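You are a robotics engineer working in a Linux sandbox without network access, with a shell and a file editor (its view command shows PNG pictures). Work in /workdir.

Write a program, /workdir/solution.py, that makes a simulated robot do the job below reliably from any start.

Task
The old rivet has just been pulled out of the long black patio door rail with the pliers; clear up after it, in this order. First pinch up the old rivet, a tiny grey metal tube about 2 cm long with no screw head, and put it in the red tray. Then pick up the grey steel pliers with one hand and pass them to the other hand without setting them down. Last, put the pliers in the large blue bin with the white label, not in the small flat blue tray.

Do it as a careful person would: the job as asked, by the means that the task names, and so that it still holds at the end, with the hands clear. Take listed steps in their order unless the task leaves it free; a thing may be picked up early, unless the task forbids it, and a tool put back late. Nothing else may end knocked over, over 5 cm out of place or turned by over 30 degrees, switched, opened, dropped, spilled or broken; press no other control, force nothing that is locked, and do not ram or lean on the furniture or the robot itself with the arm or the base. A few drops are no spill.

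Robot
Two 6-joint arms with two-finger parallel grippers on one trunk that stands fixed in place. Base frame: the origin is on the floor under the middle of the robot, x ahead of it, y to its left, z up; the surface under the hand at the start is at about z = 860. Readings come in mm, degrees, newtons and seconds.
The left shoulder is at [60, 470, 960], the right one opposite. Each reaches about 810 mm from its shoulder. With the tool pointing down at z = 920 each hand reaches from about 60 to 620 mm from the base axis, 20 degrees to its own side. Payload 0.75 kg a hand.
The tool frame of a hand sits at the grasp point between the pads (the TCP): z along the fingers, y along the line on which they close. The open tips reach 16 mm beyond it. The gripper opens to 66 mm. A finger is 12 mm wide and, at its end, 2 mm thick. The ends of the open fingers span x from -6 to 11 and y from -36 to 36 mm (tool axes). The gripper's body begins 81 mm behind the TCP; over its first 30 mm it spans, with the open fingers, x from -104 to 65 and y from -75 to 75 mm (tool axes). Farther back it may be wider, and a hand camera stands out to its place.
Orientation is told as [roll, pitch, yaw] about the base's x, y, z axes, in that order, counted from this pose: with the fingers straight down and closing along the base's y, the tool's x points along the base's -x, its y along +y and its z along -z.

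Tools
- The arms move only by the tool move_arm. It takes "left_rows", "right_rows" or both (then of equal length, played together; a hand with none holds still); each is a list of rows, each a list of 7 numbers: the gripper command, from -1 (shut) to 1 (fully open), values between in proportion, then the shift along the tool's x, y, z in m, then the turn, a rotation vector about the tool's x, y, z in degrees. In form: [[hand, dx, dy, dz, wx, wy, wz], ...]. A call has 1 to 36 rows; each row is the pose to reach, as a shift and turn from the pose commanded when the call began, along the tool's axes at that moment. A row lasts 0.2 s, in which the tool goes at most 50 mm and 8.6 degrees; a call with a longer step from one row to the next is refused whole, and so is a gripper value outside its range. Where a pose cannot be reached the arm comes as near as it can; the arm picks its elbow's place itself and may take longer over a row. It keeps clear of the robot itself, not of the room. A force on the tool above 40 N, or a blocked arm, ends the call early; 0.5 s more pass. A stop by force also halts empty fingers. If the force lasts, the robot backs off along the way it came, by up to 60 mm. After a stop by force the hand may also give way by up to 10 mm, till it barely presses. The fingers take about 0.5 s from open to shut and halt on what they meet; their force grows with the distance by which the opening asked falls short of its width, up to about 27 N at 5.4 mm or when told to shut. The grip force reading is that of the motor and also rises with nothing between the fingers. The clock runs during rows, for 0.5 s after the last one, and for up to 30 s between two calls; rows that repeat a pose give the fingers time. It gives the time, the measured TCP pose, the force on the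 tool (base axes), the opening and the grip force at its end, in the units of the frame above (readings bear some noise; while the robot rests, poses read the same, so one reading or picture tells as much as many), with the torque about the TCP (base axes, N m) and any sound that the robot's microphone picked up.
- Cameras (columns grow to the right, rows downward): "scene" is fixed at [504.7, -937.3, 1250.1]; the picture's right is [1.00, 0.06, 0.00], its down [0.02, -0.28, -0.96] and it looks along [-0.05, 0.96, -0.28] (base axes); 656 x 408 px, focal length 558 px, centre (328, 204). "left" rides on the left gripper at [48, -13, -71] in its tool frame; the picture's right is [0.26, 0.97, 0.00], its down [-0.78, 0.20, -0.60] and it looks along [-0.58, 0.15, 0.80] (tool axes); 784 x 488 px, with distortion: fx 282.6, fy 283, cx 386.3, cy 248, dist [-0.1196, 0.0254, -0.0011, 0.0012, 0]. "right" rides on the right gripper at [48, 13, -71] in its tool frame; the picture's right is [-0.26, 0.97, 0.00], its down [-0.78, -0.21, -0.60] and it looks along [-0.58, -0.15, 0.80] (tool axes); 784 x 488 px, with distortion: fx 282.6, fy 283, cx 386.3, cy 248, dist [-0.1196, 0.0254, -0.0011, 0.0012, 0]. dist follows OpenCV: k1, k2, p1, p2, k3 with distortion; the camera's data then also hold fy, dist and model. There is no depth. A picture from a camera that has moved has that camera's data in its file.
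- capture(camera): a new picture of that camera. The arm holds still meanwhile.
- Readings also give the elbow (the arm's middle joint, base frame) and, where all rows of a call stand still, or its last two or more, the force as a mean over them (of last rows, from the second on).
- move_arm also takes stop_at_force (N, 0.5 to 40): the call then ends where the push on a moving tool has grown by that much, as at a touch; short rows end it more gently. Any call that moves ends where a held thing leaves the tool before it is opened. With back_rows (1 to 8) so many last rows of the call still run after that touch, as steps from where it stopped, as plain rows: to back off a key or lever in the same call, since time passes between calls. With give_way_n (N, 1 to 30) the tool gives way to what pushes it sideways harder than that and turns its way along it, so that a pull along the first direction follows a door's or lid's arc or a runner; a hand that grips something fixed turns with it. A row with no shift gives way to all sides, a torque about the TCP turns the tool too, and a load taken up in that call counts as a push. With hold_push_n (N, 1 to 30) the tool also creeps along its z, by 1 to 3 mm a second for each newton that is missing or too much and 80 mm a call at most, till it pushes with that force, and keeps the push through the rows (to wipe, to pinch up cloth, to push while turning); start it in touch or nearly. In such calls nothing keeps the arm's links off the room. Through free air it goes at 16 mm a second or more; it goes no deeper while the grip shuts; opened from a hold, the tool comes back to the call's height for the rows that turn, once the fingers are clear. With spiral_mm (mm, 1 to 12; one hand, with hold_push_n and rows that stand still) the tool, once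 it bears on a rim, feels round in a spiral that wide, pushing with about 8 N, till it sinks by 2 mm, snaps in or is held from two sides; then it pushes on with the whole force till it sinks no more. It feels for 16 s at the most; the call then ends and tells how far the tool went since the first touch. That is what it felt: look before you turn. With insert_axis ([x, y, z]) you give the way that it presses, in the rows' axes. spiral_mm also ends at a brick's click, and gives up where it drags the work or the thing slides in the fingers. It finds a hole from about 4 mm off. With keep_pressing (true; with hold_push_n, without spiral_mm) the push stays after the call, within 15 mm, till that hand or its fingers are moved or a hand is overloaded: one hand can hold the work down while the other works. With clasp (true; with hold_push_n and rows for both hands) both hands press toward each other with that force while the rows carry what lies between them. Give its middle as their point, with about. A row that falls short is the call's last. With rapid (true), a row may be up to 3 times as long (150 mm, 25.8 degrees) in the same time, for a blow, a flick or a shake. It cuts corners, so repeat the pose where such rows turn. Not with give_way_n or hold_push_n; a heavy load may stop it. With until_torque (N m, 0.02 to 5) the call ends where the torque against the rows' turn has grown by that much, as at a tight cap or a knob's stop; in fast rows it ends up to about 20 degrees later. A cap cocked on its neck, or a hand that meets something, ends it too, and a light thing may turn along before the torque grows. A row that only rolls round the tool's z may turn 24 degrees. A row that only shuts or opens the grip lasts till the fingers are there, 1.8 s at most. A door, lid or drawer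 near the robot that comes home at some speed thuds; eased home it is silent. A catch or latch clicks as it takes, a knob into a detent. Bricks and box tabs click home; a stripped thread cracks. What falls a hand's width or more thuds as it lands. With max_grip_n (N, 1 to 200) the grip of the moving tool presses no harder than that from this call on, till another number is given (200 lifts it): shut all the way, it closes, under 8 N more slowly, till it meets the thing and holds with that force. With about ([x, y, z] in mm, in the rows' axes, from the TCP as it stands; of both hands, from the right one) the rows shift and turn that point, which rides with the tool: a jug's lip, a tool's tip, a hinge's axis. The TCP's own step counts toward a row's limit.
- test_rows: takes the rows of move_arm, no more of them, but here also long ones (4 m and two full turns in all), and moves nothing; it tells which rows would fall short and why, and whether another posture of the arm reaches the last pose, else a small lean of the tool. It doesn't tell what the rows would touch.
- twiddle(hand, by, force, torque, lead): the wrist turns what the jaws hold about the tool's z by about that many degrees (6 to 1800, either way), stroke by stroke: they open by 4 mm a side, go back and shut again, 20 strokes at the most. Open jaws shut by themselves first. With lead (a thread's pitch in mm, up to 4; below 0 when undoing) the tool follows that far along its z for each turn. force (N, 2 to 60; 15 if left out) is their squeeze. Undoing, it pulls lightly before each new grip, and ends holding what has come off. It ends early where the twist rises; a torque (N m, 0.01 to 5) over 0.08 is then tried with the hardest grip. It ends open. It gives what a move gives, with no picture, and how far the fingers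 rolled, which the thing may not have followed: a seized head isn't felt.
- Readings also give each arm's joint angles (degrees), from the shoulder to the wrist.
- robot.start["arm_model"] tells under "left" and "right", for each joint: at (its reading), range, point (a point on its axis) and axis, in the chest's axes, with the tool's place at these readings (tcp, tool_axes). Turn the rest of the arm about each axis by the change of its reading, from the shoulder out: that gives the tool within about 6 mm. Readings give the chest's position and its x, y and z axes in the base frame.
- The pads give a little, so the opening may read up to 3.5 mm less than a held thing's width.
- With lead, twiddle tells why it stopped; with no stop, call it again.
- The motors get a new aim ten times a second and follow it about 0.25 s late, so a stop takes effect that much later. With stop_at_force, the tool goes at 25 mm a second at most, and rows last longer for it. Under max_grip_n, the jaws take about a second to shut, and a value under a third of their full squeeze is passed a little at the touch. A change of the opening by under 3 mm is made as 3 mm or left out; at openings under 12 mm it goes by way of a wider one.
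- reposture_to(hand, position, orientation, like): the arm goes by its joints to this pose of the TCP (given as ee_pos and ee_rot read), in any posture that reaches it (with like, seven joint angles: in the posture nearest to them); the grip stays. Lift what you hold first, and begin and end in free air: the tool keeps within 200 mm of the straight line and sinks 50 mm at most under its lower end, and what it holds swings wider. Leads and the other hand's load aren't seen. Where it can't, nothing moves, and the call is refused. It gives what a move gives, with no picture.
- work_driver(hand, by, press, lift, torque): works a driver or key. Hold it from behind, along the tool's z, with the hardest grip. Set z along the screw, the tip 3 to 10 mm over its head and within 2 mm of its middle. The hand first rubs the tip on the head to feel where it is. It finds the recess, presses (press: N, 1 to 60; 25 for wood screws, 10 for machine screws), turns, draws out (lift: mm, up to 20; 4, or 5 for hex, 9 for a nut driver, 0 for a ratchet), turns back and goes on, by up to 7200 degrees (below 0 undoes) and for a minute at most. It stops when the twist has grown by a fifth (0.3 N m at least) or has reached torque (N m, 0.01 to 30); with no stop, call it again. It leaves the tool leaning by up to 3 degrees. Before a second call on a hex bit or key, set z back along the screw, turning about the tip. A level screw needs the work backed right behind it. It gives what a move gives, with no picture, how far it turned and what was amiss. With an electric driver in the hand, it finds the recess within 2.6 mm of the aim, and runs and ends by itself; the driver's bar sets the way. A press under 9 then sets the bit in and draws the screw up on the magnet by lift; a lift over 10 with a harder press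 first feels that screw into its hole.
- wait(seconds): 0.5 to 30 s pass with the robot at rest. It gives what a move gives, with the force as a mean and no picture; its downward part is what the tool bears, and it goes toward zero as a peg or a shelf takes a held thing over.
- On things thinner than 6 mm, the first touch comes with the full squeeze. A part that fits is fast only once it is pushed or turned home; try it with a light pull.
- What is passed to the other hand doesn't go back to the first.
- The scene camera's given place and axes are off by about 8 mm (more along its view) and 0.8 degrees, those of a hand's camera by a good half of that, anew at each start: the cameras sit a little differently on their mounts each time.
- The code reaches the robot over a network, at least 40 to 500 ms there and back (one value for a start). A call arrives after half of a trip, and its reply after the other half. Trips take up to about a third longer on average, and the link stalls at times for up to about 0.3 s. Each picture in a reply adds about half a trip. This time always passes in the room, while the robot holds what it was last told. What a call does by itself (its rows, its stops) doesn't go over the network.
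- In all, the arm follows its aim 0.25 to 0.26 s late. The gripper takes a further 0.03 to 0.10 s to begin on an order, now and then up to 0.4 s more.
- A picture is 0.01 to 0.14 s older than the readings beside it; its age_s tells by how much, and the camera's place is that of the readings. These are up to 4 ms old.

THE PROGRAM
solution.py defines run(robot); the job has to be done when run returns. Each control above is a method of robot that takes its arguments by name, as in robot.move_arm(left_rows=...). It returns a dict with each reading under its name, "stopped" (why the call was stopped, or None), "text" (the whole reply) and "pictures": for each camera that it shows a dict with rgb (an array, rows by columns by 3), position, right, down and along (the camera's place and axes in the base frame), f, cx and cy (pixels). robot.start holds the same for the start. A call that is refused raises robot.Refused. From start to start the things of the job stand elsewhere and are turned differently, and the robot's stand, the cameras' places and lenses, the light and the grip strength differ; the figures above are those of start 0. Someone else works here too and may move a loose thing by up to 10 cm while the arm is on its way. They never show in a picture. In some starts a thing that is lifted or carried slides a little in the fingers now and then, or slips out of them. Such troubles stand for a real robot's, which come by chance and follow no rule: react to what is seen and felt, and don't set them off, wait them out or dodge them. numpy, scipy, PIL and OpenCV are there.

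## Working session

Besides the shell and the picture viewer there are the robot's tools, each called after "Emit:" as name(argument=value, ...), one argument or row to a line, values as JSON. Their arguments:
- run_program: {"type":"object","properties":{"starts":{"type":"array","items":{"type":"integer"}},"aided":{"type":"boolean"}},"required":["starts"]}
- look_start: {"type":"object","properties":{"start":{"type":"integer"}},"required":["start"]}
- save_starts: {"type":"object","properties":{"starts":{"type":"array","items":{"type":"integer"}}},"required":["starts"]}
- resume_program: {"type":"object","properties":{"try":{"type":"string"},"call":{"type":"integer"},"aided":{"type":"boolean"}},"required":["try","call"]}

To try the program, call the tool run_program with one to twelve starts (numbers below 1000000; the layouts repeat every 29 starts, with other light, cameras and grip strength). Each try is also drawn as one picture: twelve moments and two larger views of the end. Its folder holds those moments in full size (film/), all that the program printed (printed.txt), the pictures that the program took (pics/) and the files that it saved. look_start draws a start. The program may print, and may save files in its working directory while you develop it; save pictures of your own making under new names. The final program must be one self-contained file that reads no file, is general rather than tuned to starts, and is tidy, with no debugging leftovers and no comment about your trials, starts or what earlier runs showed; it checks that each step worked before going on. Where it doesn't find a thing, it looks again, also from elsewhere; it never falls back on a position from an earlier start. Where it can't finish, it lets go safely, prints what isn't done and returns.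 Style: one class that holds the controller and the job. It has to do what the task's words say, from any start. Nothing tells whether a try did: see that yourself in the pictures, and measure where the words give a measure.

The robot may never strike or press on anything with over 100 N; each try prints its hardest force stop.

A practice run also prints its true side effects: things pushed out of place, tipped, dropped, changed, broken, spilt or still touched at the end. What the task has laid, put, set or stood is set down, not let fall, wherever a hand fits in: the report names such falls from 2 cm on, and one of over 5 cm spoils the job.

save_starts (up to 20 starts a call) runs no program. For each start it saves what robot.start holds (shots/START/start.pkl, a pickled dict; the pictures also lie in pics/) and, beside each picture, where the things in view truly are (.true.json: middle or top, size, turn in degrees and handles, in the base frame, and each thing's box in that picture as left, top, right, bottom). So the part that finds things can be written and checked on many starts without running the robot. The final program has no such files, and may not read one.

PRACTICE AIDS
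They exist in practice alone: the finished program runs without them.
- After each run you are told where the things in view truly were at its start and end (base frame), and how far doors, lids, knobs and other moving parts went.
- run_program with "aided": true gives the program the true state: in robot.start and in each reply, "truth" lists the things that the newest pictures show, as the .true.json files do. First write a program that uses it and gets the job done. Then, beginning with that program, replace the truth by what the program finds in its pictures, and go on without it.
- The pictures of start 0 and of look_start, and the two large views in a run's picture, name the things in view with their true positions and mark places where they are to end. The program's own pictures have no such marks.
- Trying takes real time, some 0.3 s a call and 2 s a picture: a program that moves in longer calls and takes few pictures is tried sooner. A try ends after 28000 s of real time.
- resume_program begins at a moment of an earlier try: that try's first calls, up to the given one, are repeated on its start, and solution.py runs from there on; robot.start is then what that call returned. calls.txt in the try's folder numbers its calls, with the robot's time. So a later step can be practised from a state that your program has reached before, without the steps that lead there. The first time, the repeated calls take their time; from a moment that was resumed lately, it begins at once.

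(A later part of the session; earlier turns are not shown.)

```bash
cd /workdir/src; cat plan.py; sed -n 1,330p ctl.py
```

```text
from see import *
# Planning

WORK_AREA = shift(550, -50, BENCH_Z)
MAP_HALF, MAP_STEP = 500, 5.0
SURVEY_SPOTS = [(400, -40), (400, 110), (420, -220), (600, 110), (760, -200), (620, -80), (630, -260)]
TRAVEL_HEIGHT = 110.0
RIVET_OPENING = 22.0
RIVET_WIDTHS, HANDLE_WIDTHS, BODY_WIDTHS = (1.5, 7.5), (3.0, 12.0), (20.0, 44.0)
EMPTY_WIDTH = 1.2
# The opening that fingers across both halves read, and the place along the pliers that goes with it.
BODY_TAPER = ((23, 26, 31, 34, 39), (-21, -26, -34, -39, -55))
# Kinds of grasp: places along the pliers with the best first, sides (0: across both halves), largest roll, opening.
PLIERS_GRASPS = {'handle': ((-76, -84, -92, -100), (-1, 1), 32, 24.0), 'balance': ((-36,), (0,), 8, 58.0),
                 'head': ((-10, 10), (0,), 8, 54.0), 'handle end': ((-115, -135), (-1, 1), 32, 24.0)}
TAKE_AT, TAKE_DEPTH = -31.0, 9.0
FLIP = spin(x=180)
HOPELESS = 130


def hand_points(width):
    """Points along the edges of the fingers, the gripper's body and its cameras, in the tool's frame."""
    lines = [[(x0, y0, 16.5), (x1, y1, -30), (x2, y2, -52), (x2, y2, -81)] for x0, y0, x1, y1, x2, y2 in
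             ((7.7, 2.2, 17, 22.5, 27, 28), (-2.2, 2.2, -19, 22.5, -27, 28), (7.7, 0, 17, 5, 27, 7), (-2.2, 0, -19, 5, -27, 7))]
    finger = np.concatenate([np.vstack([line[0], along_edges(line, 12)[0]]) for line in lines])
    blocks = [((-30, 30), (-75, 75), -81), ((-30, 30), (-75, 75), -130), ((35, 63), (-28, 28), -74), ((-104, 65), (-32, 32), -92),
              ((-104, 65), (-32, 32), -130)]
    body = [along_edges([(x[i], y[j], z) for i, j in ((0, 0), (0, 1), (1, 1), (1, 0), (0, 0))], 16)[0] for x, y, z in blocks]
    body += [[(x[i], y[j], z) for i, j in product((0, 1), repeat=2)] for x, y, z in blocks]
    return np.concatenate([finger_points(finger, -1, width), finger_points(finger, 1, width), *body])


def pliers_points(hinge=0):
    flat = np.concatenate(pliers_polygons(hinge))
    return np.pad(flat, ((0, 0), (0, 1)), constant_values=-PLIERS_THICKNESS / 2)


def box_gap(box, size, points, within=False):
    """How far points stay from a box's walls and rim, from outside or from within."""
    local = carry(inv(box), points)
    over = np.abs(local[..., :2]) - size[:2] / 2 + 7.5
    side = norm(np.maximum(over, 0), axis=-1) + np.minimum(over.max(-1), 0) - 7.5
    side, above = -side - BOX_WALL if within else side, local[..., 2] - size[2]
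    return np.where((side > 0) & (above > 0), np.hypot(side, above), np.maximum(side, above))


def lack(value, wanted, scale):
    return (np.maximum(wanted - value, 0) / scale) ** 2


def leaning(yaw, pitch, roll):
    """A tool whose fingertips stand at the origin; at a yaw of 0 its camera is on the side of -x."""
    return spin(z=yaw) @ spin(y=pitch) @ spin(x=roll) @ DOWN @ TIP_TO_TOOL


def fingertips(width):
    return np.array([(x, side * (width / 2 + 2.2), TIP[2]) for x in (-2.2, 7.7) for side in (-1, 1)])


def on_ground(tools, width):
    """Tools raised so that the lowest corner of their fingertips is at z = 0."""
    return shift(z=-carry(tools, fingertips(width))[..., 2].min(-1)) @ tools


def grip_line(x, side, hinge):
    """The frame of a handle's middle line at x (side 0: of the line between the halves), in the frame of the pliers."""
    marks, offsets = [-134, -114, -94, -74, -54], [22.5, 23.0, 21.8, 19.2, 15.4]
    slope = (np.interp(x + 4, marks, offsets) - np.interp(x - 4, marks, offsets)) / 8
    return spin(z=-side * hinge / 2) @ shift(x, side * np.interp(x, marks, offsets)) @ spin(z=side * np.degrees(slope))


def body_holds(yaw, pitch):
    """Poses of the pliers in the frame of a tool whose fingers lie across both halves."""
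    return inv(shift(TAKE_AT) @ leaning(yaw, pitch, 0) @ shift(z=TAKE_DEPTH))


def diagonals():
    """The four ways in which the pliers fit on the bin's floor, in the bin's frame."""
    return spin(z=np.array([53.0, 127.0, 233.0, 307.0])) @ shift(-PLIERS_MIDDLE + 8, 0, BOX_WALL + PLIERS_THICKNESS / 2)


from plan import *
class Job:
    """Controls the two arms and does the job.

    A move that is stopped, ends far from its goal or loses a load raises InterruptedError, which ends the present step.
    The next step begins from what the hands hold and the cameras show.
    """

    def __init__(self, robot):
        self.robot, self.state = robot, robot.start
        self.hands = self.left, self.right = self.new_hand('left'), self.new_hand('right')
        self.places, self.tried = {}, []
        self.clutter = np.zeros((2 * int(MAP_HALF // MAP_STEP) + 1,) * 2, bool)
        self.carried, self.fumbled, self.receiver, self.failed_passes = set(), set(), None, 0

    # Controller

    def new_hand(self, name):
        start = self.robot.start
        tool, chain = read_pose(start, name), chain_of(start, name)
        nominal = inv(tool) @ camera_of(start['pictures'][name])
        return Rec(name=name, chain=chain, side=np.sign(chain.shoulder[1]), aim=tool, opening=FULL_OPENING, load=None, exit=None,
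                   nominal=nominal, mount=nominal, mount_fit=0.0, tilt=np.eye(3),
                   home=shift(270, 0.75 * chain.shoulder[1], BENCH_Z + 260) @ DOWN,
                   sag=np.array([0, -1.2, -0.25, 0, -0.1, 0]), friction=np.array([0.19, 0.85, 0.32, 0.23, 0.22, 0.2]))

    def other(self, hand):
        return self.left if hand is self.right else self.right

    def holder(self):
        return next((hand for hand in self.hands if hand.load), None)

    def tool(self, hand):
        """The tool's pose as read, with the tilt that the pictures have shown."""
        return turned(hand.tilt, read_pose(self.state, hand.name))

    def tip(self, hand):
        return carry(self.tool(hand), TIP)

    def joints(self, hand):
        return inverse(hand.chain, read_pose(self.state, hand.name))[0]

    def joints_for(self, hand, tools):
        return inverse(hand.chain, within_reach(hand.chain, turned(hand.tilt.T, tools)))[0]

    def room(self, hand, tools):
        return inverse(hand.chain, turned(hand.tilt.T, tools))[1]

    def width(self, hand):
        return self.state[hand.name + '_grip_width']

    def load_parts(self, hand):
        return [carry(hand.load.pose, part) for part in PLIERS_BLOCKS] if hand.load and hand.load.kind == 'pliers' else []

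    def send(self, hand, aims, **options):
        """Play tool poses as rows."""
        for first in range(0, len(aims), 36):
            part = np.array(aims[first:first + 36])
            steps = inv(hand.aim) @ part
            grip = np.full(len(part), 2 * hand.opening / FULL_OPENING - 1)
            rows = np.column_stack([grip, place_of(steps) / 1000, turn_of(steps)])
            self.state = self.robot.move_arm(**{hand.name + '_rows': rows.tolist()}, **options)
            hand.aim = read_pose(self.state, hand.name) if self.state['stopped'] else part[-1]
            self.check_loads()
            if self.state['stopped']:
                raise InterruptedError(self.state['stopped'])

    def check_loads(self):
        for hand in self.hands:
            if hand.load and self.width(hand) < EMPTY_WIDTH:
                kind, hand.load = hand.load.kind, None
                self.places[kind] = pose(place=self.tip(hand))
                self.fumbled.add(kind)
                raise InterruptedError(f'the {kind} slipped out of the {hand.name} hand')

    def follow(self, hand, path, pace=1.0, free=True):
        """Take the joints along a path, leading each by the sag and friction that it has shown so far.

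        A free move ends with the lead for friction taken back, so that the arm doesn't creep on.
        """
        if (np.abs(np.clip(path[-1], *hand.chain.limits.T) - path[-1]) > 6).any():
            raise InterruptedError(f'a pose is out of reach for the {hand.name} arm')
        path, leads, way = np.clip(path, *(hand.chain.limits + [2, -2]).T), [], np.zeros(6)
        for step in np.diff(path, axis=0):
            way = np.clip(way + step / 0.12, -1, 1)
            leads.append(hand.sag + hand.friction * way)
        course = np.vstack([inverse(hand.chain, hand.aim)[0], path[1:] + leads])
        poses = forward(hand.chain, course)
        steps = inv(poses[:-1]) @ poses[1:]
        effort = np.max([norm(place_of(steps), axis=1) / 30, norm(turn_of(steps), axis=1) / 5.5,
                         np.abs(np.diff(course, axis=0)).max(1) / 6], 0)
        effort = np.r_[0, np.cumsum(effort + 1e-6)] / pace
        count = int(effort[-1]) + 3
        speed = np.minimum(np.minimum(np.arange(count), np.arange(count)[::-1]) + 1, 3)
        marks = np.cumsum(speed) / speed.sum() * effort[-1]
        rows = np.column_stack([np.interp(marks, effort, column) for column in course.T])
        ending = [rows[-1], rows[-1], path[-1] + hand.sag] if free else [rows[-1]]
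        self.send(hand, forward(hand.chain, np.vstack([rows, *ending])))
        if norm(place_of(forward(hand.chain, path[-1])) - place_of(self.tool(hand))) > 45:
            raise InterruptedError(f'the {hand.name} arm fell short')
        if free:
            miss = np.clip(path[-1] - self.joints(hand), -1.5, 1.5)
            hand.sag += 0.4 * miss
            hand.friction = np.clip(hand.friction + 0.25 * miss * way, 0.05, 1.6)

    def slide(self, hand, goal, pace=0.6, free=True):
        """Move the tool on a straight line."""
        here = self.tool(hand)
        part, step = np.linspace(0, 1, 25)[:, None], inv(here) @ goal
        path = self.joints_for(hand, here @ shift(*(part * place_of(step)).T) @ spin(*(part * turn_of(step)).T))
        self.follow(hand, path, pace, free)

    def settle(self, hand, goal, within=3.0):
        """Slide to a pose and correct until the fingertips are read there."""
        for _ in range(4):
            self.slide(hand, goal)
            if norm(self.tip(hand) - carry(goal, TIP)) < within:
                break

    def rise(self, hand):
        """Leave a tight place by its exit, and take the fingertips up to the height for travel."""
        if hand.exit is not None:
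            goal, hand.exit = hand.exit, None
            self.slide(hand, goal)
        tool = self.tool(hand)
        missing = BENCH_Z + TRAVEL_HEIGHT + (30 if self.load_parts(hand) else 0) - self.tip(hand)[2]
        if missing > 15:
            way = UP if hand.load else unit(UP - tool[:3, 2])
            self.slide(hand, pose(place=way * missing / way[2]) @ tool, 0.5 if hand.load else 0.8)

    def travel(self, hand, goal, opening=FULL_OPENING):
        """Go to a pose by the joints, in an arc that keeps the hand and its load above the things on the bench."""
        self.rise(hand)
        hand.opening = 0 if hand.load else opening
        points = np.vstack([hand_points(FULL_OPENING), *self.load_parts(hand)])
        path = np.linspace(self.joints(hand), self.joints_for(hand, goal), 40)
        arc = np.sin(np.linspace(0, np.pi, 40))[:, None] * [0, -2, 0, 0, 0, 0]
        for _ in range(15):
            lowest = carry(forward(hand.chain, path), points)[..., 2].min(1)
            if lowest.min() > min(lowest[0], lowest[-1], BENCH_Z + TRAVEL_HEIGHT) - 3:
                break
            path = path + arc
        self.follow(hand, path, 0.6 if hand.load else 1.0)

    def park(self, hand):
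        if norm(place_of(self.tool(hand)) - place_of(hand.home)) > 40:
            self.travel(hand, hand.home)

    def set_out(self, hand, goal, opening=FULL_OPENING):
        """Travel with the other arm out of the way."""
        self.park(self.other(hand))
        self.travel(hand, goal, opening)

    def touch(self, hand, goal, steps=8):
        """Bring the fingertips down at a pose, then lower the arm from its shoulder until they bear lightly on what is there."""
        self.slide(hand, goal @ shift(z=-2), 0.35, free=False)
        step = np.degrees(3.5 / norm(self.tip(hand) - hand.chain.shoulder)) * np.eye(6)[1]
        stalls = 0
        for _ in range(steps):
            before = self.tip(hand)[2]
            self.send(hand, [forward(hand.chain, inverse(hand.chain, hand.aim)[0] + step)] * 2)
            stalls = stalls + 1 if before - self.tip(hand)[2] < 1.2 else 0
            if stalls > 1 or stalls and self.state[hand.name + '_contact_force'][2] > 10:
                break

    def grip(self, hand, opening, **options):
        hand.opening = float(np.clip(opening, 0, FULL_OPENING))
        for _ in range(3):
            with suppress(InterruptedError):
                return self.send(hand, [hand.aim] * 4, **options)

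    def seize(self, hand, kind, widths, held, passed=False):
        """Shut the fingers on a thing at a pose in the tool's frame. They open again unless it has the right width.

        Fingers that close on a slant stop half way, so that the arm can follow the lower one down.
        """
        opening, half_way = hand.opening, max(widths[1], 13)
        if 0.1 < abs(self.tool(hand)[2, 1]) and not passed:
            self.grip(hand, half_way)
        self.grip(hand, 0)
        if widths[0] < self.width(hand) < widths[1]:
            hand.load = Rec(kind=kind, pose=held, passed=passed)
            self.carried.add(kind)
        else:
            self.grip(hand, opening)
        return hand.load is not None

    def let_go(self, hand, by=14):
        if hand.load:
            self.places[hand.load.kind] = self.tool(hand) @ hand.load.pose @ shift(PLIERS_MIDDLE * (hand.load.kind == 'pliers'))
        hand.load = None
        self.grip(hand, self.width(hand) + by, max_grip_n=200)

    # Looking

    def view_of(self, hand, picture):
        if hand.mount_fit < 0.85 and self.width(hand) > FULL_OPENING - 1:
            mount, fit = calibrate_mount(picture, hand.nominal, self.width(hand))
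            if fit > hand.mount_fit:
                hand.mount, hand.mount_fit = mount, fit
        tool = turned(hand.tilt, camera_of(picture) @ inv(hand.nominal))
        return make_view(picture, tool, hand.mount, self.width(hand), self.load_parts(hand))

    def look(self, hand):
        return self.view_of(hand, self.robot.capture(camera=hand.name)['pictures'][hand.name])

    def level(self, hand, view, frame):
        """Learn the hand's true tilt from a thing that lies flat; returns that thing's corrected frame."""
        turn = spin(*np.degrees(np.cross(frame[:3, 2], UP)))[:3, :3]
        hand.tilt = turn @ hand.tilt
        correction = turned(turn, view.tool) @ inv(view.tool)
        view.tool, view.camera = correction @ view.tool, correction @ view.camera
        return correction @ frame

    def see_boxes(self, hand, view, below=None):
        """Update the places of the tray and the bin; returns the kinds that the view shows. Less will do of the one below the hand."""
        view.boxes = []
        for kind in sorted(BOXES, key=lambda kind: -getattr(view, kind).sum()):
            doubt = (4, 0.7 if view.boxes else 2.5)
            box = find_box(view, kind, WORK_AREA, 400, doubt, self.places.get(kind), 0.2 if kind == below else 0.3)
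            if box and tilt_of(box.pose) < 9:
                self.places[kind] = box.pose if view.boxes else self.level(hand, view, box.pose)
                view.boxes.append(kind)
        return view.boxes

    def see_clutter(self, view):
        (low, low_seen), (high, high_seen) = (flatten(view, view.clutter, WORK_AREA @ shift(z=z), MAP_HALF, MAP_STEP) for z in (10, 35))
        solid = cv2.morphologyEx(((low > 0.5) & (high > 0.5)).astype(np.uint8), cv2.MORPH_OPEN, np.ones((3, 3))) > 0
        self.clutter = np.where(low_seen & high_seen, solid, self.clutter)

    def gaze(self, hand, target, distance, aside):
        """Look at a place on the bench from above, past the fingertips. With the pliers in them, the clearest sight is sought."""
        parts, eye, way = self.load_parts(hand), place_of(hand.mount), place_of(target) - hand.chain.shoulder
        trial = grid(turn=(-30, 0, 30), pitch=range(-50, 21, 5), across=range(-90, 91, 30) if parts else (0,),
                     up=(-20, 0, 20) if parts else (20,), distance=(distance, distance + 80))
        heading = np.degrees(np.arctan2(way[1], way[0]) - np.arctan(trial.across / 70)) + aside * hand.side + trial.turn
        tools = (levelled(pose(place=place_of(target))) @ spin(z=heading) @ spin(y=trial.pitch) @ DOWN
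                 @ pose(place=-eye - trial.distance[:, None] * unit(TIP + vector(trial.up, trial.across, 0) - eye)))
        lowest = carry(tools, np.vstack([TIP, *parts]))[..., 2].min(1)
        cost = (lack(self.room(hand, tools), 12, 10) + lack(lowest, BENCH_Z + TRAVEL_HEIGHT, 5) + ((trial.pitch - 5) / 20) ** 2
                + (trial.turn / 30) ** 2 + trial.distance / 20)
        if parts:
            blank = make_view(self.robot.start['pictures'][hand.name], np.eye(4), hand.mount, self.width(hand), parts)
            corners = carry(levelled(target), along_edges(box_corners(BOXES['bin']), 20)[0])
            cost -= 25 * project(blank, carry(inv(tools), corners))[1].mean(1)
        self.set_out(hand, tools[cost.argmin()])
        view = self.look(hand)
        self.see_boxes(hand, view)
        self.see_clutter(view)
        return view

    def outlooks(self, kind, hand=None, distance=250):
        """Views from ever more places: of the place where a thing was last seen, then of the whole work area."""
        spots = [shift(x, y, BENCH_Z) for x, y in SURVEY_SPOTS[::1 if kind in ('rivet', 'tray') else -1]]
        hint = self.places.get(kind)
        if hint is not None:
            for aside in (0, 70):
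                yield self.gaze(hand or self.nearer_hand(hint), hint, distance, aside), hint
            spots.sort(key=lambda spot: apart(spot, hint))
        for aside, spot in product((0, -45), spots):
            yield self.gaze(self.nearer_hand(spot), spot, distance, aside), spot

    def nearer_hand(self, frame):
        return self.left if frame[1, 3] > 60 else self.right

    def locate_box(self, kind, hand=None):
        if not any(kind in view.boxes for view, _ in self.outlooks(kind, hand, 290)):
            raise LookupError(f'the {kind} was not found')

    def inside(self, kind, frame):
        return kind in self.places and (np.abs(place_of(inv(self.places[kind]) @ frame)[:2]) < BOXES[kind][:2] / 2).all()

    def box_around(self, frame):
        return next((kind for kind in BOXES if self.inside(kind, frame)), None)

    def first_look(self):
        for hand in self.hands:
            view = self.view_of(hand, self.robot.start['pictures'][hand.name])
            self.see_boxes(hand, view)
            self.see_clutter(view)
            pliers = pliers_by_colour(view, [WORK_AREA @ shift(z=4)], 350, hinges=(9,))
            if pliers:
                self.places['pliers'] = pliers.pose @ shift(PLIERS_MIDDLE)
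            rivet = self.rivet_near(view, levelled(self.tool(hand)), 300)
            if rivet is not None:
                self.places['rivet'] = rivet

    # Choosing poses

    def crowding(self, points, within=None):
        """A cost for sets of points that come near the tray, the bin or other things on the bench."""
        cost = sum(lack(box_gap(self.places[kind], size, points, kind == within).min(-1), 11, 2.5)
                   for kind, size in BOXES.items() if kind in self.places)
        free = np.minimum(cv2.distanceTransform((~self.clutter).astype(np.uint8), cv2.DIST_L2, 3), 50) * MAP_STEP
        side = sample(free, (points - place_of(WORK_AREA))[..., :2] / MAP_STEP + len(free) // 2)
        return cost + (0 if within else lack(np.maximum(side, points[..., 2] - BENCH_Z - 50).min(-1), 20, 8))

    def choose(self, hand, tools, cost, opening, within=None):
        """The index and the cost of the best of some tool poses for a hand. Poses that were tried before count for less."""
        room = self.room(hand, tools)
        cost = cost + lack(room, 6, 8) + lack(room, 0, 0.7)
        for tool in self.tried:
            cost += 2.5 * np.exp(-(apart(tools, tool) / 30) ** 2 - (norm(turn_of(inv(tool) @ tools), axis=1) / 25) ** 2)
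        short = np.argsort(cost)[:1500]
        points = hand_points(opening)
        placed = carry(tools[short], points)
        cost = cost[short] + self.crowding(placed, within) + lack(placed[:, points[:, 2] < -70, 2].min(1), BENCH_Z + 35, 5)
        return short[cost.argmin()], cost.min()

    def rivet_grasp(self, hand, rivet):
        """The tool's pose for pinching the rivet, in the frame of the ground under it."""
        trial = grid(yaw=[turn + skew for turn in (0, 180) for skew in (-24, -12, 0, 12, 24)], pitch=range(-40, 41, 5), roll=range(-32, 33, 4))
        grasps = on_ground(leaning(trial.yaw, trial.pitch, trial.roll), RIVET_OPENING)
        twist = self.joints_for(hand, rivet @ grasps)[:, 5]
        cost = (trial.roll / 12) ** 2 + (trial.pitch / 25) ** 2 + (np.sin(np.radians(trial.yaw)) / 0.2) ** 2 + (twist / 200) ** 2
        best, cost = self.choose(hand, rivet @ grasps, cost, RIVET_OPENING, self.box_around(rivet))
        return Rec(tool=grasps[best], cost=cost)

    def rivet_drop(self, hand):
        """The tool's pose for leaving the rivet on the tray's floor."""
        tray = self.places['tray']
        way = place_of(tray) - hand.chain.shoulder
        trial = grid(back=(0, 15, 30), yaw=(-30, 0, 30), pitch=range(-45, 1, 3), lift=(0, 6, 12))
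        tools = (pose(place=place_of(tray)) @ spin(z=np.degrees(np.arctan2(way[1], way[0])))
                 @ shift(-trial.back, 0, BOX_WALL + 5 + trial.lift) @ on_ground(leaning(trial.yaw, trial.pitch, 0), 6))
        cost = (trial.back / 20) ** 2 + (trial.yaw / 40) ** 2 + (trial.pitch / 30) ** 2 + (trial.lift / 7) ** 2
        best, cost = self.choose(hand, tools, cost, 16, 'tray')
        return Rec(tool=tools[best], cost=cost)

    def pliers_grasp(self, hand, pliers, wanted):
```

```bash
cd /workdir/src; sed -n 330,660p ctl.py; cat dbg.py fault.py
```

```text
    def pliers_grasp(self, hand, pliers, wanted):
        """The best grasp of the lying pliers; those not of the wanted kind only serve to draw them nearer."""
        options = []
        for kind, (xs, sides, rolls, opening) in PLIERS_GRASPS.items():
            trial = grid(x=xs, side=sides, yaw=(0, 180), pitch=range(-40, 41, 5), roll=range(-rolls, rolls + 1, 4))
            lines = grip_line(trial.x, trial.side, pliers.hinge)
            grasps = shift(z=-PLIERS_THICKNESS / 2) @ on_ground(leaning(trial.yaw, trial.pitch, trial.roll), opening)
            tools = pliers.pose @ lines @ grasps
            cost = ((trial.roll / (0.4 * rolls)) ** 2 + (trial.pitch / 25) ** 2 + ((trial.x - xs[0]) / 25) ** 2 + trial.yaw / 300
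                    + (self.joints_for(hand, tools)[:, 5] / 250) ** 2 + 6 * (kind != wanted))
            if kind == wanted == 'balance':
                stowing = np.array([self.stowing(hand, held[None]).cost for held in inv(lines @ grasps)[trial.roll == 0]])
                cost += np.repeat(stowing - stowing.min(), len(cost) // len(stowing)) / 10
            best, cost = self.choose(hand, tools, cost, opening, self.box_around(pliers.pose @ shift(PLIERS_BALANCE)))
            square = lines[best] @ shift(z=-PLIERS_THICKNESS / 2) @ on_ground(leaning(trial.yaw[best], trial.pitch[best], 0), opening)
            options.append(Rec(final=kind == wanted, x=trial.x[best], side=trial.side[best], tool=grasps[best], held=inv(square),
                               opening=opening, cost=cost))
        return min(options, key=lambda option: option.cost)

    def stowing(self, hand, holds):
        """The best of the given holds of the pliers, and the tool's pose for laying them on the bin's floor."""
        trial = grid(hold=range(len(holds)), way=range(4), slope=(-24, -17, -11, -5, 0, 5, 10), roll=range(-15, 16, 5),
                     lift=(0, 4, 8, 12, 16, 20, 25, 30, 36))
        hold = trial.hold.astype(int)
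        lying = diagonals()[trial.way.astype(int)] @ shift(PLIERS_BALANCE) @ spin(y=-trial.slope) @ spin(x=trial.roll) @ shift(-PLIERS_BALANCE)
        tools = lying @ inv(holds)[hold]
        lowest = np.minimum(carry(lying, pliers_points())[..., 2].min(1), carry(tools, fingertips(44))[..., 2].min(1))
        raised = shift(z=BOX_WALL + 1 + trial.lift - lowest)
        tools = self.places['bin'] @ raised @ tools
        fall = (raised @ lying @ shift(PLIERS_BALANCE))[:, 2, 3] - BOX_WALL - PLIERS_THICKNESS / 2
        cost = ((fall / 7) ** 2 + lack(-fall, -38, 1) + ((180 - tilt_of(tools)) / 30) ** 2 + (trial.slope / 12) ** 2
                + (self.joints_for(hand, tools)[:, 5] / 150) ** 2)
        best, cost = self.choose(hand, tools, cost, 44, 'bin')
        return Rec(held=holds[hold[best]], tool=tools[best], fall=fall[best], cost=cost)

    def taking(self, hand):
        return self.stowing(hand, body_holds(180, -np.arange(0, 37, 4.0)))

    def meeting(self, giver, taken):
        """The giver's pose for the pass. The pliers hang head down between the hands, so that they can't topple in the pinch."""
        taker = self.other(giver)
        side = taker.side
        trial = grid(x=(400, 440, 480), y=(-90, -30, 30), z=(180, 220, 260), yaw=range(-30, 31, 15), tip=range(-20, 31, 10), turn=(-20, 0, 20))
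        frames = (shift(trial.x, side * trial.y, BENCH_Z + trial.z) @ spin(z=trial.yaw) @ spin(x=side * trial.tip) @ spin(y=trial.turn)
                  @ pose(np.column_stack([-UP, [-side, 0, 0], [0, side, 0]])) @ shift(-PLIERS_BALANCE))
        giving, taking = frames @ FLIP @ inv(giver.load.pose), frames @ inv(taken)
        cost = (trial.yaw / 40) ** 2 + (trial.turn / 20) ** 2 + ((trial.tip - 5) / 15) ** 2 + trial.z / 100 + ((trial.y + 30) / 100) ** 2
        cost += np.minimum(self.crowding(vector(trial.x, side * trial.y, BENCH_Z)[:, None] + rectangle((90, 90))[0] @ np.eye(2, 3)), 1)
        for hand, tools in ((giver, giving), (taker, taking), (taker, taking @ shift(z=-120))):
            joints = self.joints_for(hand, tools)
            lowest = carry(tools, np.vstack([hand_points(FULL_OPENING), [0, 0, -hand.chain.hand - 30]]))[..., 2].min(1)
            cost += lack(self.room(hand, tools), 30, 8) + lack(joints[:, 4], 30, 8) + (joints[:, 3] / 150) ** 2 + (joints[:, 5] / 200) ** 2
            cost += lack(lowest, BENCH_Z + 110, 10)
        return giving[cost.argmin()]

    # Carrying and setting down

    def bring(self, hand, kind, plan, heights):
        """Lower the load into a box in stages, looking at the box from each.

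        If it doesn't show from the last, the hand looks for it from farther back; a box found in its old place counts as seen.
        """
        confirmed = False
        for _ in range(3):
            self.set_out(hand, shift(z=heights[0]) @ plan(hand).tool)
            for height in heights[:-1] + heights[-1:] * 4:
                before = self.places[kind]
                if height < heights[0]:
                    self.settle(hand, shift(z=height) @ plan(hand).tool, 5)
                seen = kind in self.see_boxes(hand, self.look(hand), kind)
                confirmed = confirmed or seen and height == heights[-1]
                if height == heights[-1] and apart(self.places[kind], before) < 8:
                    break
            if confirmed:
                goal = plan(hand).tool
                self.settle(hand, shift(z=heights[-1] - 12) @ goal)
                return self.slide(hand, goal, 0.35)
            self.locate_box(kind, hand)
            confirmed = apart(self.places[kind], before) < 25
        raise InterruptedError(f'the {kind} is not where it was seen')

    def put_down(self, hand, next_hand=None):
        """Lay what a hand holds on a free place of the bench, within reach of the hand that is to take it up again."""
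        trial = grid(x=range(340, 641, 30), y=range(-330, 331, 30), yaw=range(0, 360, 30))
        lying = shift(trial.x, trial.y, BENCH_Z + PLIERS_THICKNESS / 2) @ spin(z=trial.yaw) @ shift(-PLIERS_MIDDLE)
        tools = lying @ inv(hand.load.pose)
        cost = self.crowding(carry(lying, pliers_points(25))) + apart(tools, self.tool(hand)) / 200
        cost += lack(560, apart(tools, pose(place=(next_hand or hand).chain.shoulder)), 30)
        best, _ = self.choose(hand, tools, cost + (self.joints_for(hand, tools)[:, 5] / 150) ** 2, 44)
        self.set_out(hand, shift(z=TRAVEL_HEIGHT) @ tools[best])
        self.touch(hand, shift(z=8) @ tools[best])
        self.let_go(hand)

    # The rivet

    def rivet_near(self, view, spot, radius):
        """The ground under the likeliest rivet that a view shows near a spot, or None.

        Screws in the flat blue tray don't count, nor does a mark that could not be pinched up in many tries.
        """
        ground = levelled(spot, BENCH_Z + (BOX_WALL if self.box_around(spot) else 0))
        for rivet in find_rivets(view, ground, radius):
            beside = project(view, carry(rivet.pose, vector(0, [-8, 8], 0)))[0]
            tries = sum(apart(tool, rivet.pose) < 25 for tool in self.tried)
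            if tries < 5 and (sample(view.bin, beside).mean() < 0.5 or self.inside('bin', rivet.pose)):
                return rivet.pose @ shift(z=-RIVET_SIZE[1] / 2)
        return None

    def locate_rivet(self):
        """Where the rivet lies. Once it has been carried, the tray is searched first."""
        for view, spot in self.outlooks('rivet'):
            if 'rivet' in self.carried and 'tray' in view.boxes and foreign_area(view, self.places['tray'], 'tray') > 30:
                return self.places['tray']
            rivet = self.rivet_near(view, spot, 190)
            if rivet is not None:
                return rivet
        raise LookupError('the rivet was not found')

    def pinch_rivet(self, hand, rivet):
        """Go down on the rivet and pinch it. Looks on the way correct the aim, or end the try if it has been moved."""
        grasp = self.rivet_grasp(hand, rivet)
        self.tried.append(rivet @ grasp.tool)
        self.set_out(hand, rivet @ grasp.tool @ shift(z=-TRAVEL_HEIGHT), RIVET_OPENING)
        for height, tolerance in ((55, 35), (18, 10)):
            self.settle(hand, rivet @ grasp.tool @ shift(z=-height))
            seen = self.rivet_near(self.look(hand), rivet, 45)
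            if seen is None:
                return
            self.places['rivet'] = seen = seen if seen[:3, 0] @ rivet[:3, 0] > 0 else seen @ spin(z=180)
            if apart(seen, rivet) > tolerance or abs(turn_of(inv(rivet) @ seen)[2]) > 25:
                return
            rivet = seen
        self.touch(hand, rivet @ grasp.tool)
        self.seize(hand, 'rivet', RIVET_WIDTHS, inv(grasp.tool))

    def clear_rivet(self):
        """Take the next step with the rivet. True once it is seen in the tray."""
        hand = self.holder()
        if hand:
            self.bring(hand, 'tray', self.rivet_drop, (130, 60))
            self.let_go(hand, 12)
            return False
        self.places['rivet'] = rivet = self.locate_rivet()
        if self.inside('tray', rivet):
            return True
        for kind in BOXES:
            if kind not in self.places:
                self.locate_box(kind)
        self.pinch_rivet(min(self.hands, key=lambda hand: self.rivet_grasp(hand, rivet).cost + self.rivet_drop(hand).cost), rivet)
        return False

    # The pliers

    def pliers_near(self, view, spot):
        """The pliers as a view shows them: on the bench, or once they have been carried, in the bin or propped up on something."""
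        flat = levelled(spot, BENCH_Z + PLIERS_THICKNESS / 2) @ shift(-PLIERS_MIDDLE)
        found = [pliers_by_colour(view, [flat], 200, doubt=(4, 1.5 if view.boxes else 2.5))]
        if 'pliers' in self.carried and 'bin' in view.boxes:
            floors = self.places['bin'] @ shift(-PLIERS_MIDDLE, 0, BOX_WALL + PLIERS_THICKNESS / 2 + np.array([0, 15]))
            found.append(pliers_by_edges(peer_into(view, self.places['bin'], 'bin'), floors, 50, 180, (0, 10, 22), (6, 6)))
        if 'pliers' in self.carried and not any(pliers and pliers.fit > 0.75 for pliers in found):
            found.append(pliers_by_colour(view, shift(z=np.array([12, 35, 60])) @ flat, 200, doubt=(15, 15)))
        return max((pliers for pliers in found if pliers and pliers.fit > 0.62), key=lambda pliers: pliers.gain, default=None)

    def locate_pliers(self):
        """Where the pliers lie. If their shape can't be made out after they were left in the bin, steel in the bin will do."""
        for count, (view, spot) in enumerate(self.outlooks('pliers')):
            pliers = self.pliers_near(view, spot)
            filled = self.receiver and 'bin' in view.boxes and foreign_area(view, self.places['bin'], 'bin') > 1000
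            if filled and not (pliers and pliers.fit > 0.7):
                pliers = Rec(pose=self.places['bin'] @ diagonals()[0], hinge=0.0) if count else None
            if pliers:
                self.places['pliers'] = pliers.pose @ shift(PLIERS_MIDDLE)
                return pliers
        raise LookupError('the pliers were not found')

    def next_grasp(self, pliers):
        """The hand that is to pick the pliers up, its grasp, and whether that hand has already been passed them."""
        if self.receiver:
            grasp = self.pliers_grasp(self.receiver, pliers, 'balance')
            if grasp.cost < 40:
                return self.receiver, grasp, True
        options = [(hand, self.pliers_grasp(hand, pliers, 'handle'), False) for hand in self.hands]
        return min(options, key=lambda option: option[1].cost + self.taking(self.other(option[0])).cost)

    def grasp_pliers(self, pliers):
        """Go down on the pliers and grip them. Looks on the way correct the aim, or end the try if they have been moved."""
        def goal(back=0):
            return pliers.pose @ grip_line(grasp.x, grasp.side, pliers.hinge) @ grasp.tool @ shift(z=-back)

        hand, grasp, passed = self.next_grasp(pliers)
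        propped = goal()[2, 3] > BENCH_Z + TIP[2] + 12 or tilt_of(pliers.pose) > 7
        self.tried.append(goal())
        self.set_out(hand, goal(TRAVEL_HEIGHT + 20))
        for back, opening, tolerance, doubt in ((75, FULL_OPENING, 35, (4, 2)), (24, grasp.opening, 10, (1.5, 0.7))):
            hand.opening = opening
            self.settle(hand, goal(back))
            pliers = pliers_by_colour(self.look(hand), [pliers.pose], tolerance, 15, (pliers.hinge,), (8, 6) if propped else doubt)
            if pliers is None:
                return
            self.places['pliers'] = pliers.pose @ shift(PLIERS_MIDDLE)
        self.touch(hand, goal(), 3 if propped else 8)
        if self.seize(hand, 'pliers', HANDLE_WIDTHS if grasp.side else BODY_WIDTHS, grasp.held):
            hand.load.passed, hand.load.side = passed, grasp.side
            if not grasp.final:
                self.draw_nearer(hand, pliers.pose)

    def draw_nearer(self, hand, pliers):
        """Slide the gripped pliers over free bench toward the hand's shoulder, and let go."""
        way = hand.chain.shoulder - place_of(pliers)
        trial = grid(length=range(30, 131, 20), angle=np.arctan2(way[1], way[0]) + np.radians(range(-75, 76, 15)))
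        moves = vector(trial.length * np.cos(trial.angle), trial.length * np.sin(trial.angle), 0)
        swept = np.concatenate([carry(pliers, pliers_points(10)) + part * moves[:, None] for part in (0.5, 1)], 1)
        beyond = norm((place_of(pliers @ shift(-75)) + moves - hand.chain.shoulder)[:, :2], axis=1) - 620
        tools = pose(place=moves + [0, 0, 2]) @ self.tool(hand)
        cost = self.crowding(swept) + self.crowding(carry(tools, hand_points(50))) + (np.maximum(beyond, 0) / 25) ** 2 + trial.length / 100
        try:
            self.slide(hand, tools[cost.argmin()], 0.35)
            self.slide(hand, shift(z=-2) @ tools[cost.argmin()], 0.35, free=False)
        finally:
            self.let_go(hand)

    def pass_pliers(self, giver):
        """Hand the pliers over. The giver opens only once the other hand has them.

        If they can't be seen or gripped, they are laid down for a new start; only after that is the way in tried unseen.
        """
        def goal(back=0):
            shut = shift(TAKE_AT) @ spin(z=giver.load.side * pliers.hinge / 2) @ shift(-TAKE_AT)
            return pliers.pose @ shut @ inv(taken) @ shift(z=-back)

        taker = self.other(giver)
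        taken = self.taking(taker).held
        self.set_out(giver, self.meeting(giver, taken))
        pinch = self.tool(giver) @ shift(*TIP)
        guesses = pinch @ spin(y=np.arange(-40, 41, 10)) @ TIP_TO_TOOL @ giver.load.pose @ FLIP
        for attempt, aside in enumerate((0, 25, -25)):
            pliers = Rec(pose=self.tool(giver) @ giver.load.pose @ FLIP, hinge=3.0)
            self.travel(taker, goal(125) @ shift(y=aside))
            view = self.look(taker)
            seen = pliers_by_edges(view, guesses, 50, 20, (0, 8, 16, 25), (12, 8))
            if seen is None and (attempt < 2 or not self.failed_passes):
                continue
            pliers = follow_pliers(view, seen or pliers, 24)
            self.settle(taker, goal(100), 10)
            taker.exit = self.tool(taker)
            for back, radius in ((70, 24), (45, 16), (25, 10)):
                self.settle(taker, goal(back), 5)
                pliers = follow_pliers(self.look(taker), pliers, radius)
            self.settle(taker, goal())
            if self.seize(taker, 'pliers', BODY_WIDTHS, taken, passed=True):
                giver.exit, taker.exit = self.tool(giver) @ shift(z=-100), None
                return self.let_go(giver, 16)
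        self.failed_passes += 1
        self.put_down(giver)
        if self.failed_passes > 3:
            raise LookupError('the other hand does not get hold of the pliers')

    def stow_pliers(self, hand):
        """Lay the pliers along the bin's diagonal."""
        self.rise(self.other(hand))
        self.receiver = hand
        along = np.interp(self.width(hand), *BODY_TAPER) - place_of(inv(hand.load.pose) @ shift(*TIP) @ shift(z=-TAKE_DEPTH))[0]
        hand.load.pose = hand.load.pose @ shift(-along)
        self.bring(hand, 'bin', lambda hand: self.stowing(hand, hand.load.pose[None]), (150, 110, 80))
        hand.exit = shift(z=TRAVEL_HEIGHT) @ self.tool(hand)
        self.grip(hand, 0, max_grip_n=3)
        self.let_go(hand)

    def clear_pliers(self):
        """Take the next step with the pliers. True once they have been passed and are seen in the bin.

        Where the other hand could not reach the bin, they are laid down for it, so that the pass goes the other way.
        """
        hand = self.holder()
        if hand is None:
            pliers = self.locate_pliers()
            balance = pliers.pose @ shift(PLIERS_BALANCE)
            if self.receiver and self.inside('bin', balance) and balance[2, 3] < self.places['bin'][2, 3] + 45:
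                return True
            self.grasp_pliers(pliers)
        elif hand.load.passed:
            self.stow_pliers(hand)
        elif self.taking(self.other(hand)).cost > self.taking(hand).cost + HOPELESS:
            self.put_down(hand, self.other(hand))
        else:
            self.pass_pliers(hand)
        return False

    # The whole job

    def survey(self):
        """Have the hand that will hold the pliers last look at the bin."""
        self.locate_box('bin', self.other(self.nearer_hand(self.places.get('pliers', WORK_AREA))))
        return True

    def withdraw(self):
        for hand in self.hands:
            if hand.load:
                self.put_down(hand)
        for hand in sorted(self.hands, key=lambda hand: hand.exit is None):
            self.park(hand)
        return True

    def persist(self, step, tries):
        """Repeat a step until it reports success. False if it never does."""
        for _ in range(tries):
            try:
                if step():
                    return True
            except InterruptedError as stop:
                print(f'Trying again: {stop}.')
            except (LookupError, self.robot.Refused) as trouble:
                print(f'Giving up: {trouble}.')
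                break
        return False

    def run(self):
        self.first_look()
        rivet_done = self.persist(self.clear_rivet, 16)
        pliers_done = rivet_done and self.persist(self.survey, 3) and self.persist(self.clear_pliers, 30)
        if pliers_done and 'pliers' in self.fumbled:
            rivet_done = self.persist(self.clear_rivet, 8)
        clear = self.persist(self.withdraw, 4)
        for done, step in ((rivet_done, 'put the rivet in the red tray'), (self.receiver, 'pass the pliers to the other hand'),
                           (pliers_done, 'put the pliers in the blue bin'), (clear, 'take the hands clear')):
            print('Done:' if done else 'Not done:', step)


def run(robot):
    Job(robot).run()


import pickle,time,traceback,warnings
warnings.filterwarnings('ignore',message='Gimbal')
np.set_printoptions(precision=1,suppress=True,linewidth=220)
LOG=open('log.txt','w'); VIEWS=[]; CALL=[0]
def log(*a): print(f'[{CALL[0]}]',*[f'{x:.2f}' if isinstance(x,float) else x for x in a],file=LOG,flush=True)
class Spy:
    def __init__(s,r): s.r=r; s.start=r.start; s.Refused=r.Refused; s.truth=None; s.keep(r.start)
    def keep(s,rep):
        if rep.get('truth'): s.truth={**(s.truth or {}),**{t['name']:t for t in rep['truth']}}
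    def __getattr__(s,n):
        def f(**k):
            rep=getattr(s.r,n)(**k); CALL[0]+=1; s.keep(rep)
            if n!='capture':
                h='left' if 'left_rows' in k or k.get('hand')=='left' else 'right'
                log('   ',n[:4],h[0],'t',rep.get('time_s'),rep.get(h+'_ee_pos'),rep.get(h+'_ee_rot'),'F',rep.get(h+'_contact_force'),'w',rep.get('left_grip_width'),rep.get('right_grip_width'),'g',rep.get(h+'_grip_force'),rep.get('stopped') or '',[l for l in rep.get('text','').split('\n') if any(w in l for w in('reach','ound','thud','clear','short','leaves','left the'))] or '')
                if rep.get('stopped'): log('STOP',rep['stopped'],'|',' '.join(l for l in rep['text'].split('\n') if not l.startswith(('left_','right_','chest','time'))))
            return rep
        return f
_vo=Job.view_of
def view_of(self,hand,picture):
    v=_vo(self,hand,picture); VIEWS.append(dict(call=CALL[0],hand=hand.name,picture={k:x for k,x in picture.items() if k!='rgb'},camera=v.camera,tool=v.tool,mount=hand.mount,tilt=hand.tilt,width=self.width(hand),held=self.load_parts(hand),truth=self.robot.truth)); pickle.dump(VIEWS,open('views.pkl','wb')); return v
Job.view_of=view_of
_fo=Job.follow
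def follow(self,hand,path,*a,**k):
    r=_fo(self,hand,path,*a,**k); log('      miss',carry(read_pose(self.state,hand.name),TIP)-carry(forward(hand.chain,path[-1]),TIP),'q',np.round(path[-1]).astype(int)); return r
Job.follow=follow
def brief(r):
    if r is None: return 'None'
    if isinstance(r,list): return '['+', '.join(map(brief,r))+']'
    if isinstance(r,np.ndarray) and r.shape==(4,4): return f'<{place_of(r)} {Rotation.from_matrix(r[:3,:3]).as_euler("xyz",degrees=True)}>'
    if isinstance(r,Rec): return r.name if hasattr(r,'chain') else 'view' if hasattr(r,'lens') else '{'+' '.join(f'{k}={brief(v)}' for k,v in vars(r).items())+'}'
    if isinstance(r,float): return f'{r:.2f}'
    if isinstance(r,np.ndarray) and r.size>12: return 'array'
    return str(r)
def traced(name):
    f=globals()[name]
    def g(*a,**k):
        r=f(*a,**k); log('  ',name,*[x for x in a if isinstance(x,str)],brief(r)); return r
    globals()[name]=g
for n in('find_box','pliers_by_colour','pliers_by_edges','find_rivets','foreign_area'): traced(n)
def tracem(name):
    f=getattr(Job,name)
    def g(self,*a,**k):
        if name[:5] not in('rivet','plier','stowi','meeti','level','touch','seize','next_','takin'): log('>>',name,*[brief(x) for x in a if not callable(x)])
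        r=f(self,*a,**k); log('<<',name,*([self.width(a[0])] if name in('seize','stowing') else []),*([brief(x) for x in r] if isinstance(r,tuple) else [brief(r)]),*([turn_of(pose(a[0].tilt))] if name=='level' else [])); return r
    setattr(Job,name,g)
for n in('rivet_grasp','rivet_drop','pliers_grasp','stowing','meeting','level','pinch_rivet','bring','seize','put_down','locate_box','locate_rivet','locate_pliers','grasp_pliers','draw_nearer','pass_pliers','stow_pliers','touch','persist','withdraw'):
    if hasattr(Job,n): tracem(n)
_print=print
def print(*a,**k):
    if 'file' not in k: log('PRINT',*a)
    _print(*a,**k)
def run(robot):
    j=Job(Spy(robot))
    try: j.run()
    finally: log('mounts',j.left.mount_fit,place_of(j.left.mount),j.right.mount_fit,place_of(j.right.mount),'t',j.state['time_s'])
FAULT='rivet'
ARM=dict(on=False,n=1)
_send=Job.send
def send(self,hand,aims,**o):
    k=hand.load and (('rivet' if hand.load.kind=='rivet' else 'taker' if hand.load.passed else 'giver'))
    if k==FAULT and ARM['n'] and len(aims)>6 and not o and norm((place_of(aims[-1])-place_of(aims[0]))[:2])>60:
        ARM['n']-=1; rng=np.random.default_rng(int(abs(self.robot.start['left_ee_pos'][1]*10+self.robot.start['right_ee_pos'][0]*1000)))
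        cut=max(int(rng.uniform(0.1,0.9)*len(aims)),1); _send(self,hand,aims[:cut])
        log('FAULT at',self.tip(hand)); load,hand.load=hand.load,None
        hand.opening=self.width(hand)+16; _send(self,hand,[hand.aim]*4)
        hand.opening=0; hand.load=load; _send(self,hand,[hand.aim]*4)
        return _send(self,hand,aims[cut:])
    return _send(self,hand,aims,**o)
Job.send=send
```

```bash
cd /workdir/src; cp see.py see_exp.py; cp see_v5.py see.py; cp ctl.py ctl_v5.py; python3 build.py geo.py see.py plan.py ctl.py; python3 -c "import sys; sys.path.insert(0,'/workdir'); import solution"; cat t31.py; cat t30.py; cat rv.py; cat lg.sh; ls /workdir/runs | tail -30; nproc
```

```text
# rivet regression: all non-pliers views of runs with known rivet place (from truth or args) + start pictures
from rv import *
from off import load
from multiprocessing import Pool
import importlib,re
S=importlib.import_module(sys.argv[1])
def jobs():
    J=[]
    for a in ['009_start7','009_start19','009_start17','009_start0','015_start13','015_start9','015_start5','015_start6','015_start11','015_start14']:
        for v in views(a):
            if v.get('truth') is None or len(v.get('held',())) or (a=='015_start9' and v['call']>130): continue
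            aim=v['camera'][:3,2]
            if aim[2]>-0.3: continue
            c=np.array(v['truth'].get('old hollow rivet',{'centre':[0,0,0.]})['centre']); t=carry(v['tool'],TIP)
            J.append((f"{a} {v['call']}",v['picture'],v['tool'],v['mount'],v['width'],c,shift(t[0],t[1],860)))
    for a in range(29):
        st,T=load(a); c=np.array(T.get('old hollow rivet',{'centre':[0,0,0.]})['centre'])
        for h in('right','left'):
            p=st['pictures'][h]; tool=read_pose(st,h); nom=inv(tool)@camera_of(p); m,q=calibrate_mount(p,nom,st[h+'_grip_width'])
            J.append((f'{a} {h}',p,tool,m,st[h+'_grip_width'],c,shift(450,0,860)))
    return J
def one(i):
    n,p,tool,m,w,c,sp=J[i]; view=S.make_view(p,tool,m,w)
    rs=S.find_rivets(view,sp,260); sh=project(view,c[None])[1][0] and abs(c[2]-862)<2 and norm(c[:2]-sp[:2,3])<230
    rs=[r for r in rs if sample(view.bin,project(view,carry(r.pose,vector(0,[-8,8],0)))[0]).mean()<0.5]
    return dict(i=i,n=n,shown=sh,d=norm(c-place_of(view.camera)),rs=rs,err=[norm(place_of(r.pose)-c) for r in rs])
if __name__=='__main__':
    import os
    if not os.path.exists('rj.pkl'): pickle.dump(jobs(),open('rj.pkl','wb'))
    J=pickle.load(open('rj.pkl','rb')); cv2.setNumThreads(1)
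    R=Pool(2).map(one,range(len(J))); pickle.dump(R,open(f'rr_{sys.argv[1]}.pkl','wb'))
    hit=lambda r: any(e<(32 if r['d']>180 else 18) for e in r['err'])
    print('views',len(R),'shown',sum(r['shown'] for r in R),'hit',sum(r['shown'] and hit(r) for r in R))
    print('missed:',[f"{r['n']}/{r['d']:.0f}" for r in R if r['shown'] and not hit(r)])
    print('false:',[f"{r['n']}:{place_of(x.pose)[0]:.0f},{place_of(x.pose)[1]:.0f} s{x.score:.2f} {x.length:.0f}x{x.width:.0f} c{x.crowd:.2f} g{x.g:.1f} e{x.ev:.2f} k{x.core:.2f}" for r in R for x,e in zip(r['rs'],r['err']) if e>40])
    T=np.array([(x.score,x.length,x.width,x.crowd,x.g,x.ev,x.core,r['d']) for r in R for x,e in zip(r['rs'],r['err']) if e<32])
    for lo,hi in((0,180),(180,300),(300,500)):
        t=T[(T[:,-1]>lo)&(T[:,-1]<=hi)]; print(lo,len(t),np.percentile(t[:,:-1],(0,5,50,95,100),axis=0).T.round(2).tolist())
from rv import *
import see,inspect
src=inspect.getsource(see.measure_rivet).replace("    if alone and","    print('      at',place_of(frame),'len %.1f w %.1f ends %.2f sides %.2f %.2f colour %.2f flanks %.2f core %.2f'%(length,width,ends,*sides,colour[2:-2].mean(),np.ptp(flanks),core-max(flanks)))\n    if alone and")
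exec(src,vars(see))
run=sys.argv[1]; calls=[int(c) for c in sys.argv[2].split(',')]; x,y=map(float,sys.argv[3].split(','))
ims=[]
for v in views(run):
    if v['call'] not in calls: continue
    view=mk(v); Job.see_boxes(Rec(places={},level=lambda h,v,f:Job.level(None,h,v,f)),Rec(tilt=np.eye(3)),view)
    plane=shift(x,y,862.5)
    slope, seen = fine_edges(view, plane, 60, 1.0)[:2]
    slope = cv2.morphologyEx(slope, cv2.MORPH_CLOSE, disc(2))
    thr=0.015 + 5 * np.median(slope[seen])
    evidence = (2 * np.clip(slope / thr, 0, 1) - 1) * seen
    sc,spot=match_shape(evidence, 1.0, rectangle(RIVET_SIZE + 1.5), 6, np.arange(0, 180, 10), 30, 1)[0]
    print(v['call'],'score %.2f thr %.3f px %.2f'%(sc,thr,pixel_size(view,plane))); r=see.measure_rivet(view,plane@spot)
    l=flatten(view,view.light,plane,60,1.0)[0]; l=np.clip((l-np.median(l))*200+160,0,255)
    ims+=[cv2.cvtColor(np.uint8(i),cv2.COLOR_GRAY2BGR) for i in (l,evidence*127+128)]
montage(ims,4,3)
import pickle,glob,sys,time
from ctl import *
import see
np.set_printoptions(precision=1,suppress=True,linewidth=200)
def views(run):
    d='/workdir/runs/'+run; V=pickle.load(open(d+'/views.pkl','rb'))
    fs=[f for f in sorted(glob.glob(d+'/pics/*.png')) if 'scene' not in f]
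    import json
    meta=[(f,np.array(json.load(open(f[:-4]+'.json'))['position'])) for f in fs]
    used=set()
    for v in V:
        c=[(norm(p-v['picture']['position']),f) for f,p in meta if f.endswith(v['hand']+'.png') and f not in used]
        c=[x for x in c if x[0]<0.3] or [min(c)]
        v['file']=c[0][1]; used.add(v['file']); v['name']=v['file'].split('/')[-1][:-4]
        v['picture']['rgb']=cv2.imread(v['file'])[...,::-1].copy()
    return V
def mk(v,**k): return make_view(v['picture'],v['tool'],v['mount'],v['width'],**k)
def dots(im,view,pts,col):
    px,sh=project(view,pts)
    for p,s in zip(px,sh):
        if np.isfinite(p).all() and np.abs(p).max()<2000: cv2.circle(im,tuple(np.round(p).astype(int)),1,col if s else (90,90,90),-1)
def montage(ims,ncol,sc,out='m.png'):
    ims=[cv2.resize(i,None,fx=sc,fy=sc,interpolation=cv2.INTER_AREA) for i in ims]
    while len(ims)%ncol: ims.append(np.zeros_like(ims[0]))
    cv2.imwrite(out,np.vstack([np.hstack(ims[i:i+ncol]) for i in range(0,len(ims),ncol)]))
def label(im,t): cv2.putText(im,t,(5,24),0,0.8,(0,255,255),2,cv2.LINE_AA); return im
#!/bin/bash
# lg.sh run [from to]
grep -v "move \|miss\|find_box [a-z]* None\|<< level" /workdir/runs/$1/log.txt | awk -v a=${2:-0} -v b=${3:-9999} '{n=substr($1,2)+0; if(n>=a&&n<=b)print}' | sed 's/  */ /g; s/hinge=0.00 //; s/pose=//g; s/\[ /[/g' | cut -c1-${W:-200}
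012_start10
012_start17
012_start26
012_start8
013_start10
013_start101
013_start102
013_start103
013_start105
013_start107
013_start108
013_start109
014_start110
014_start111
014_start112
014_start113
014_start114
014_start115
014_start116
014_start118
014_start123
014_start128
014_start135
014_start136
015_start11
015_start13
015_start14
015_start5
015_start6
015_start9
2
```

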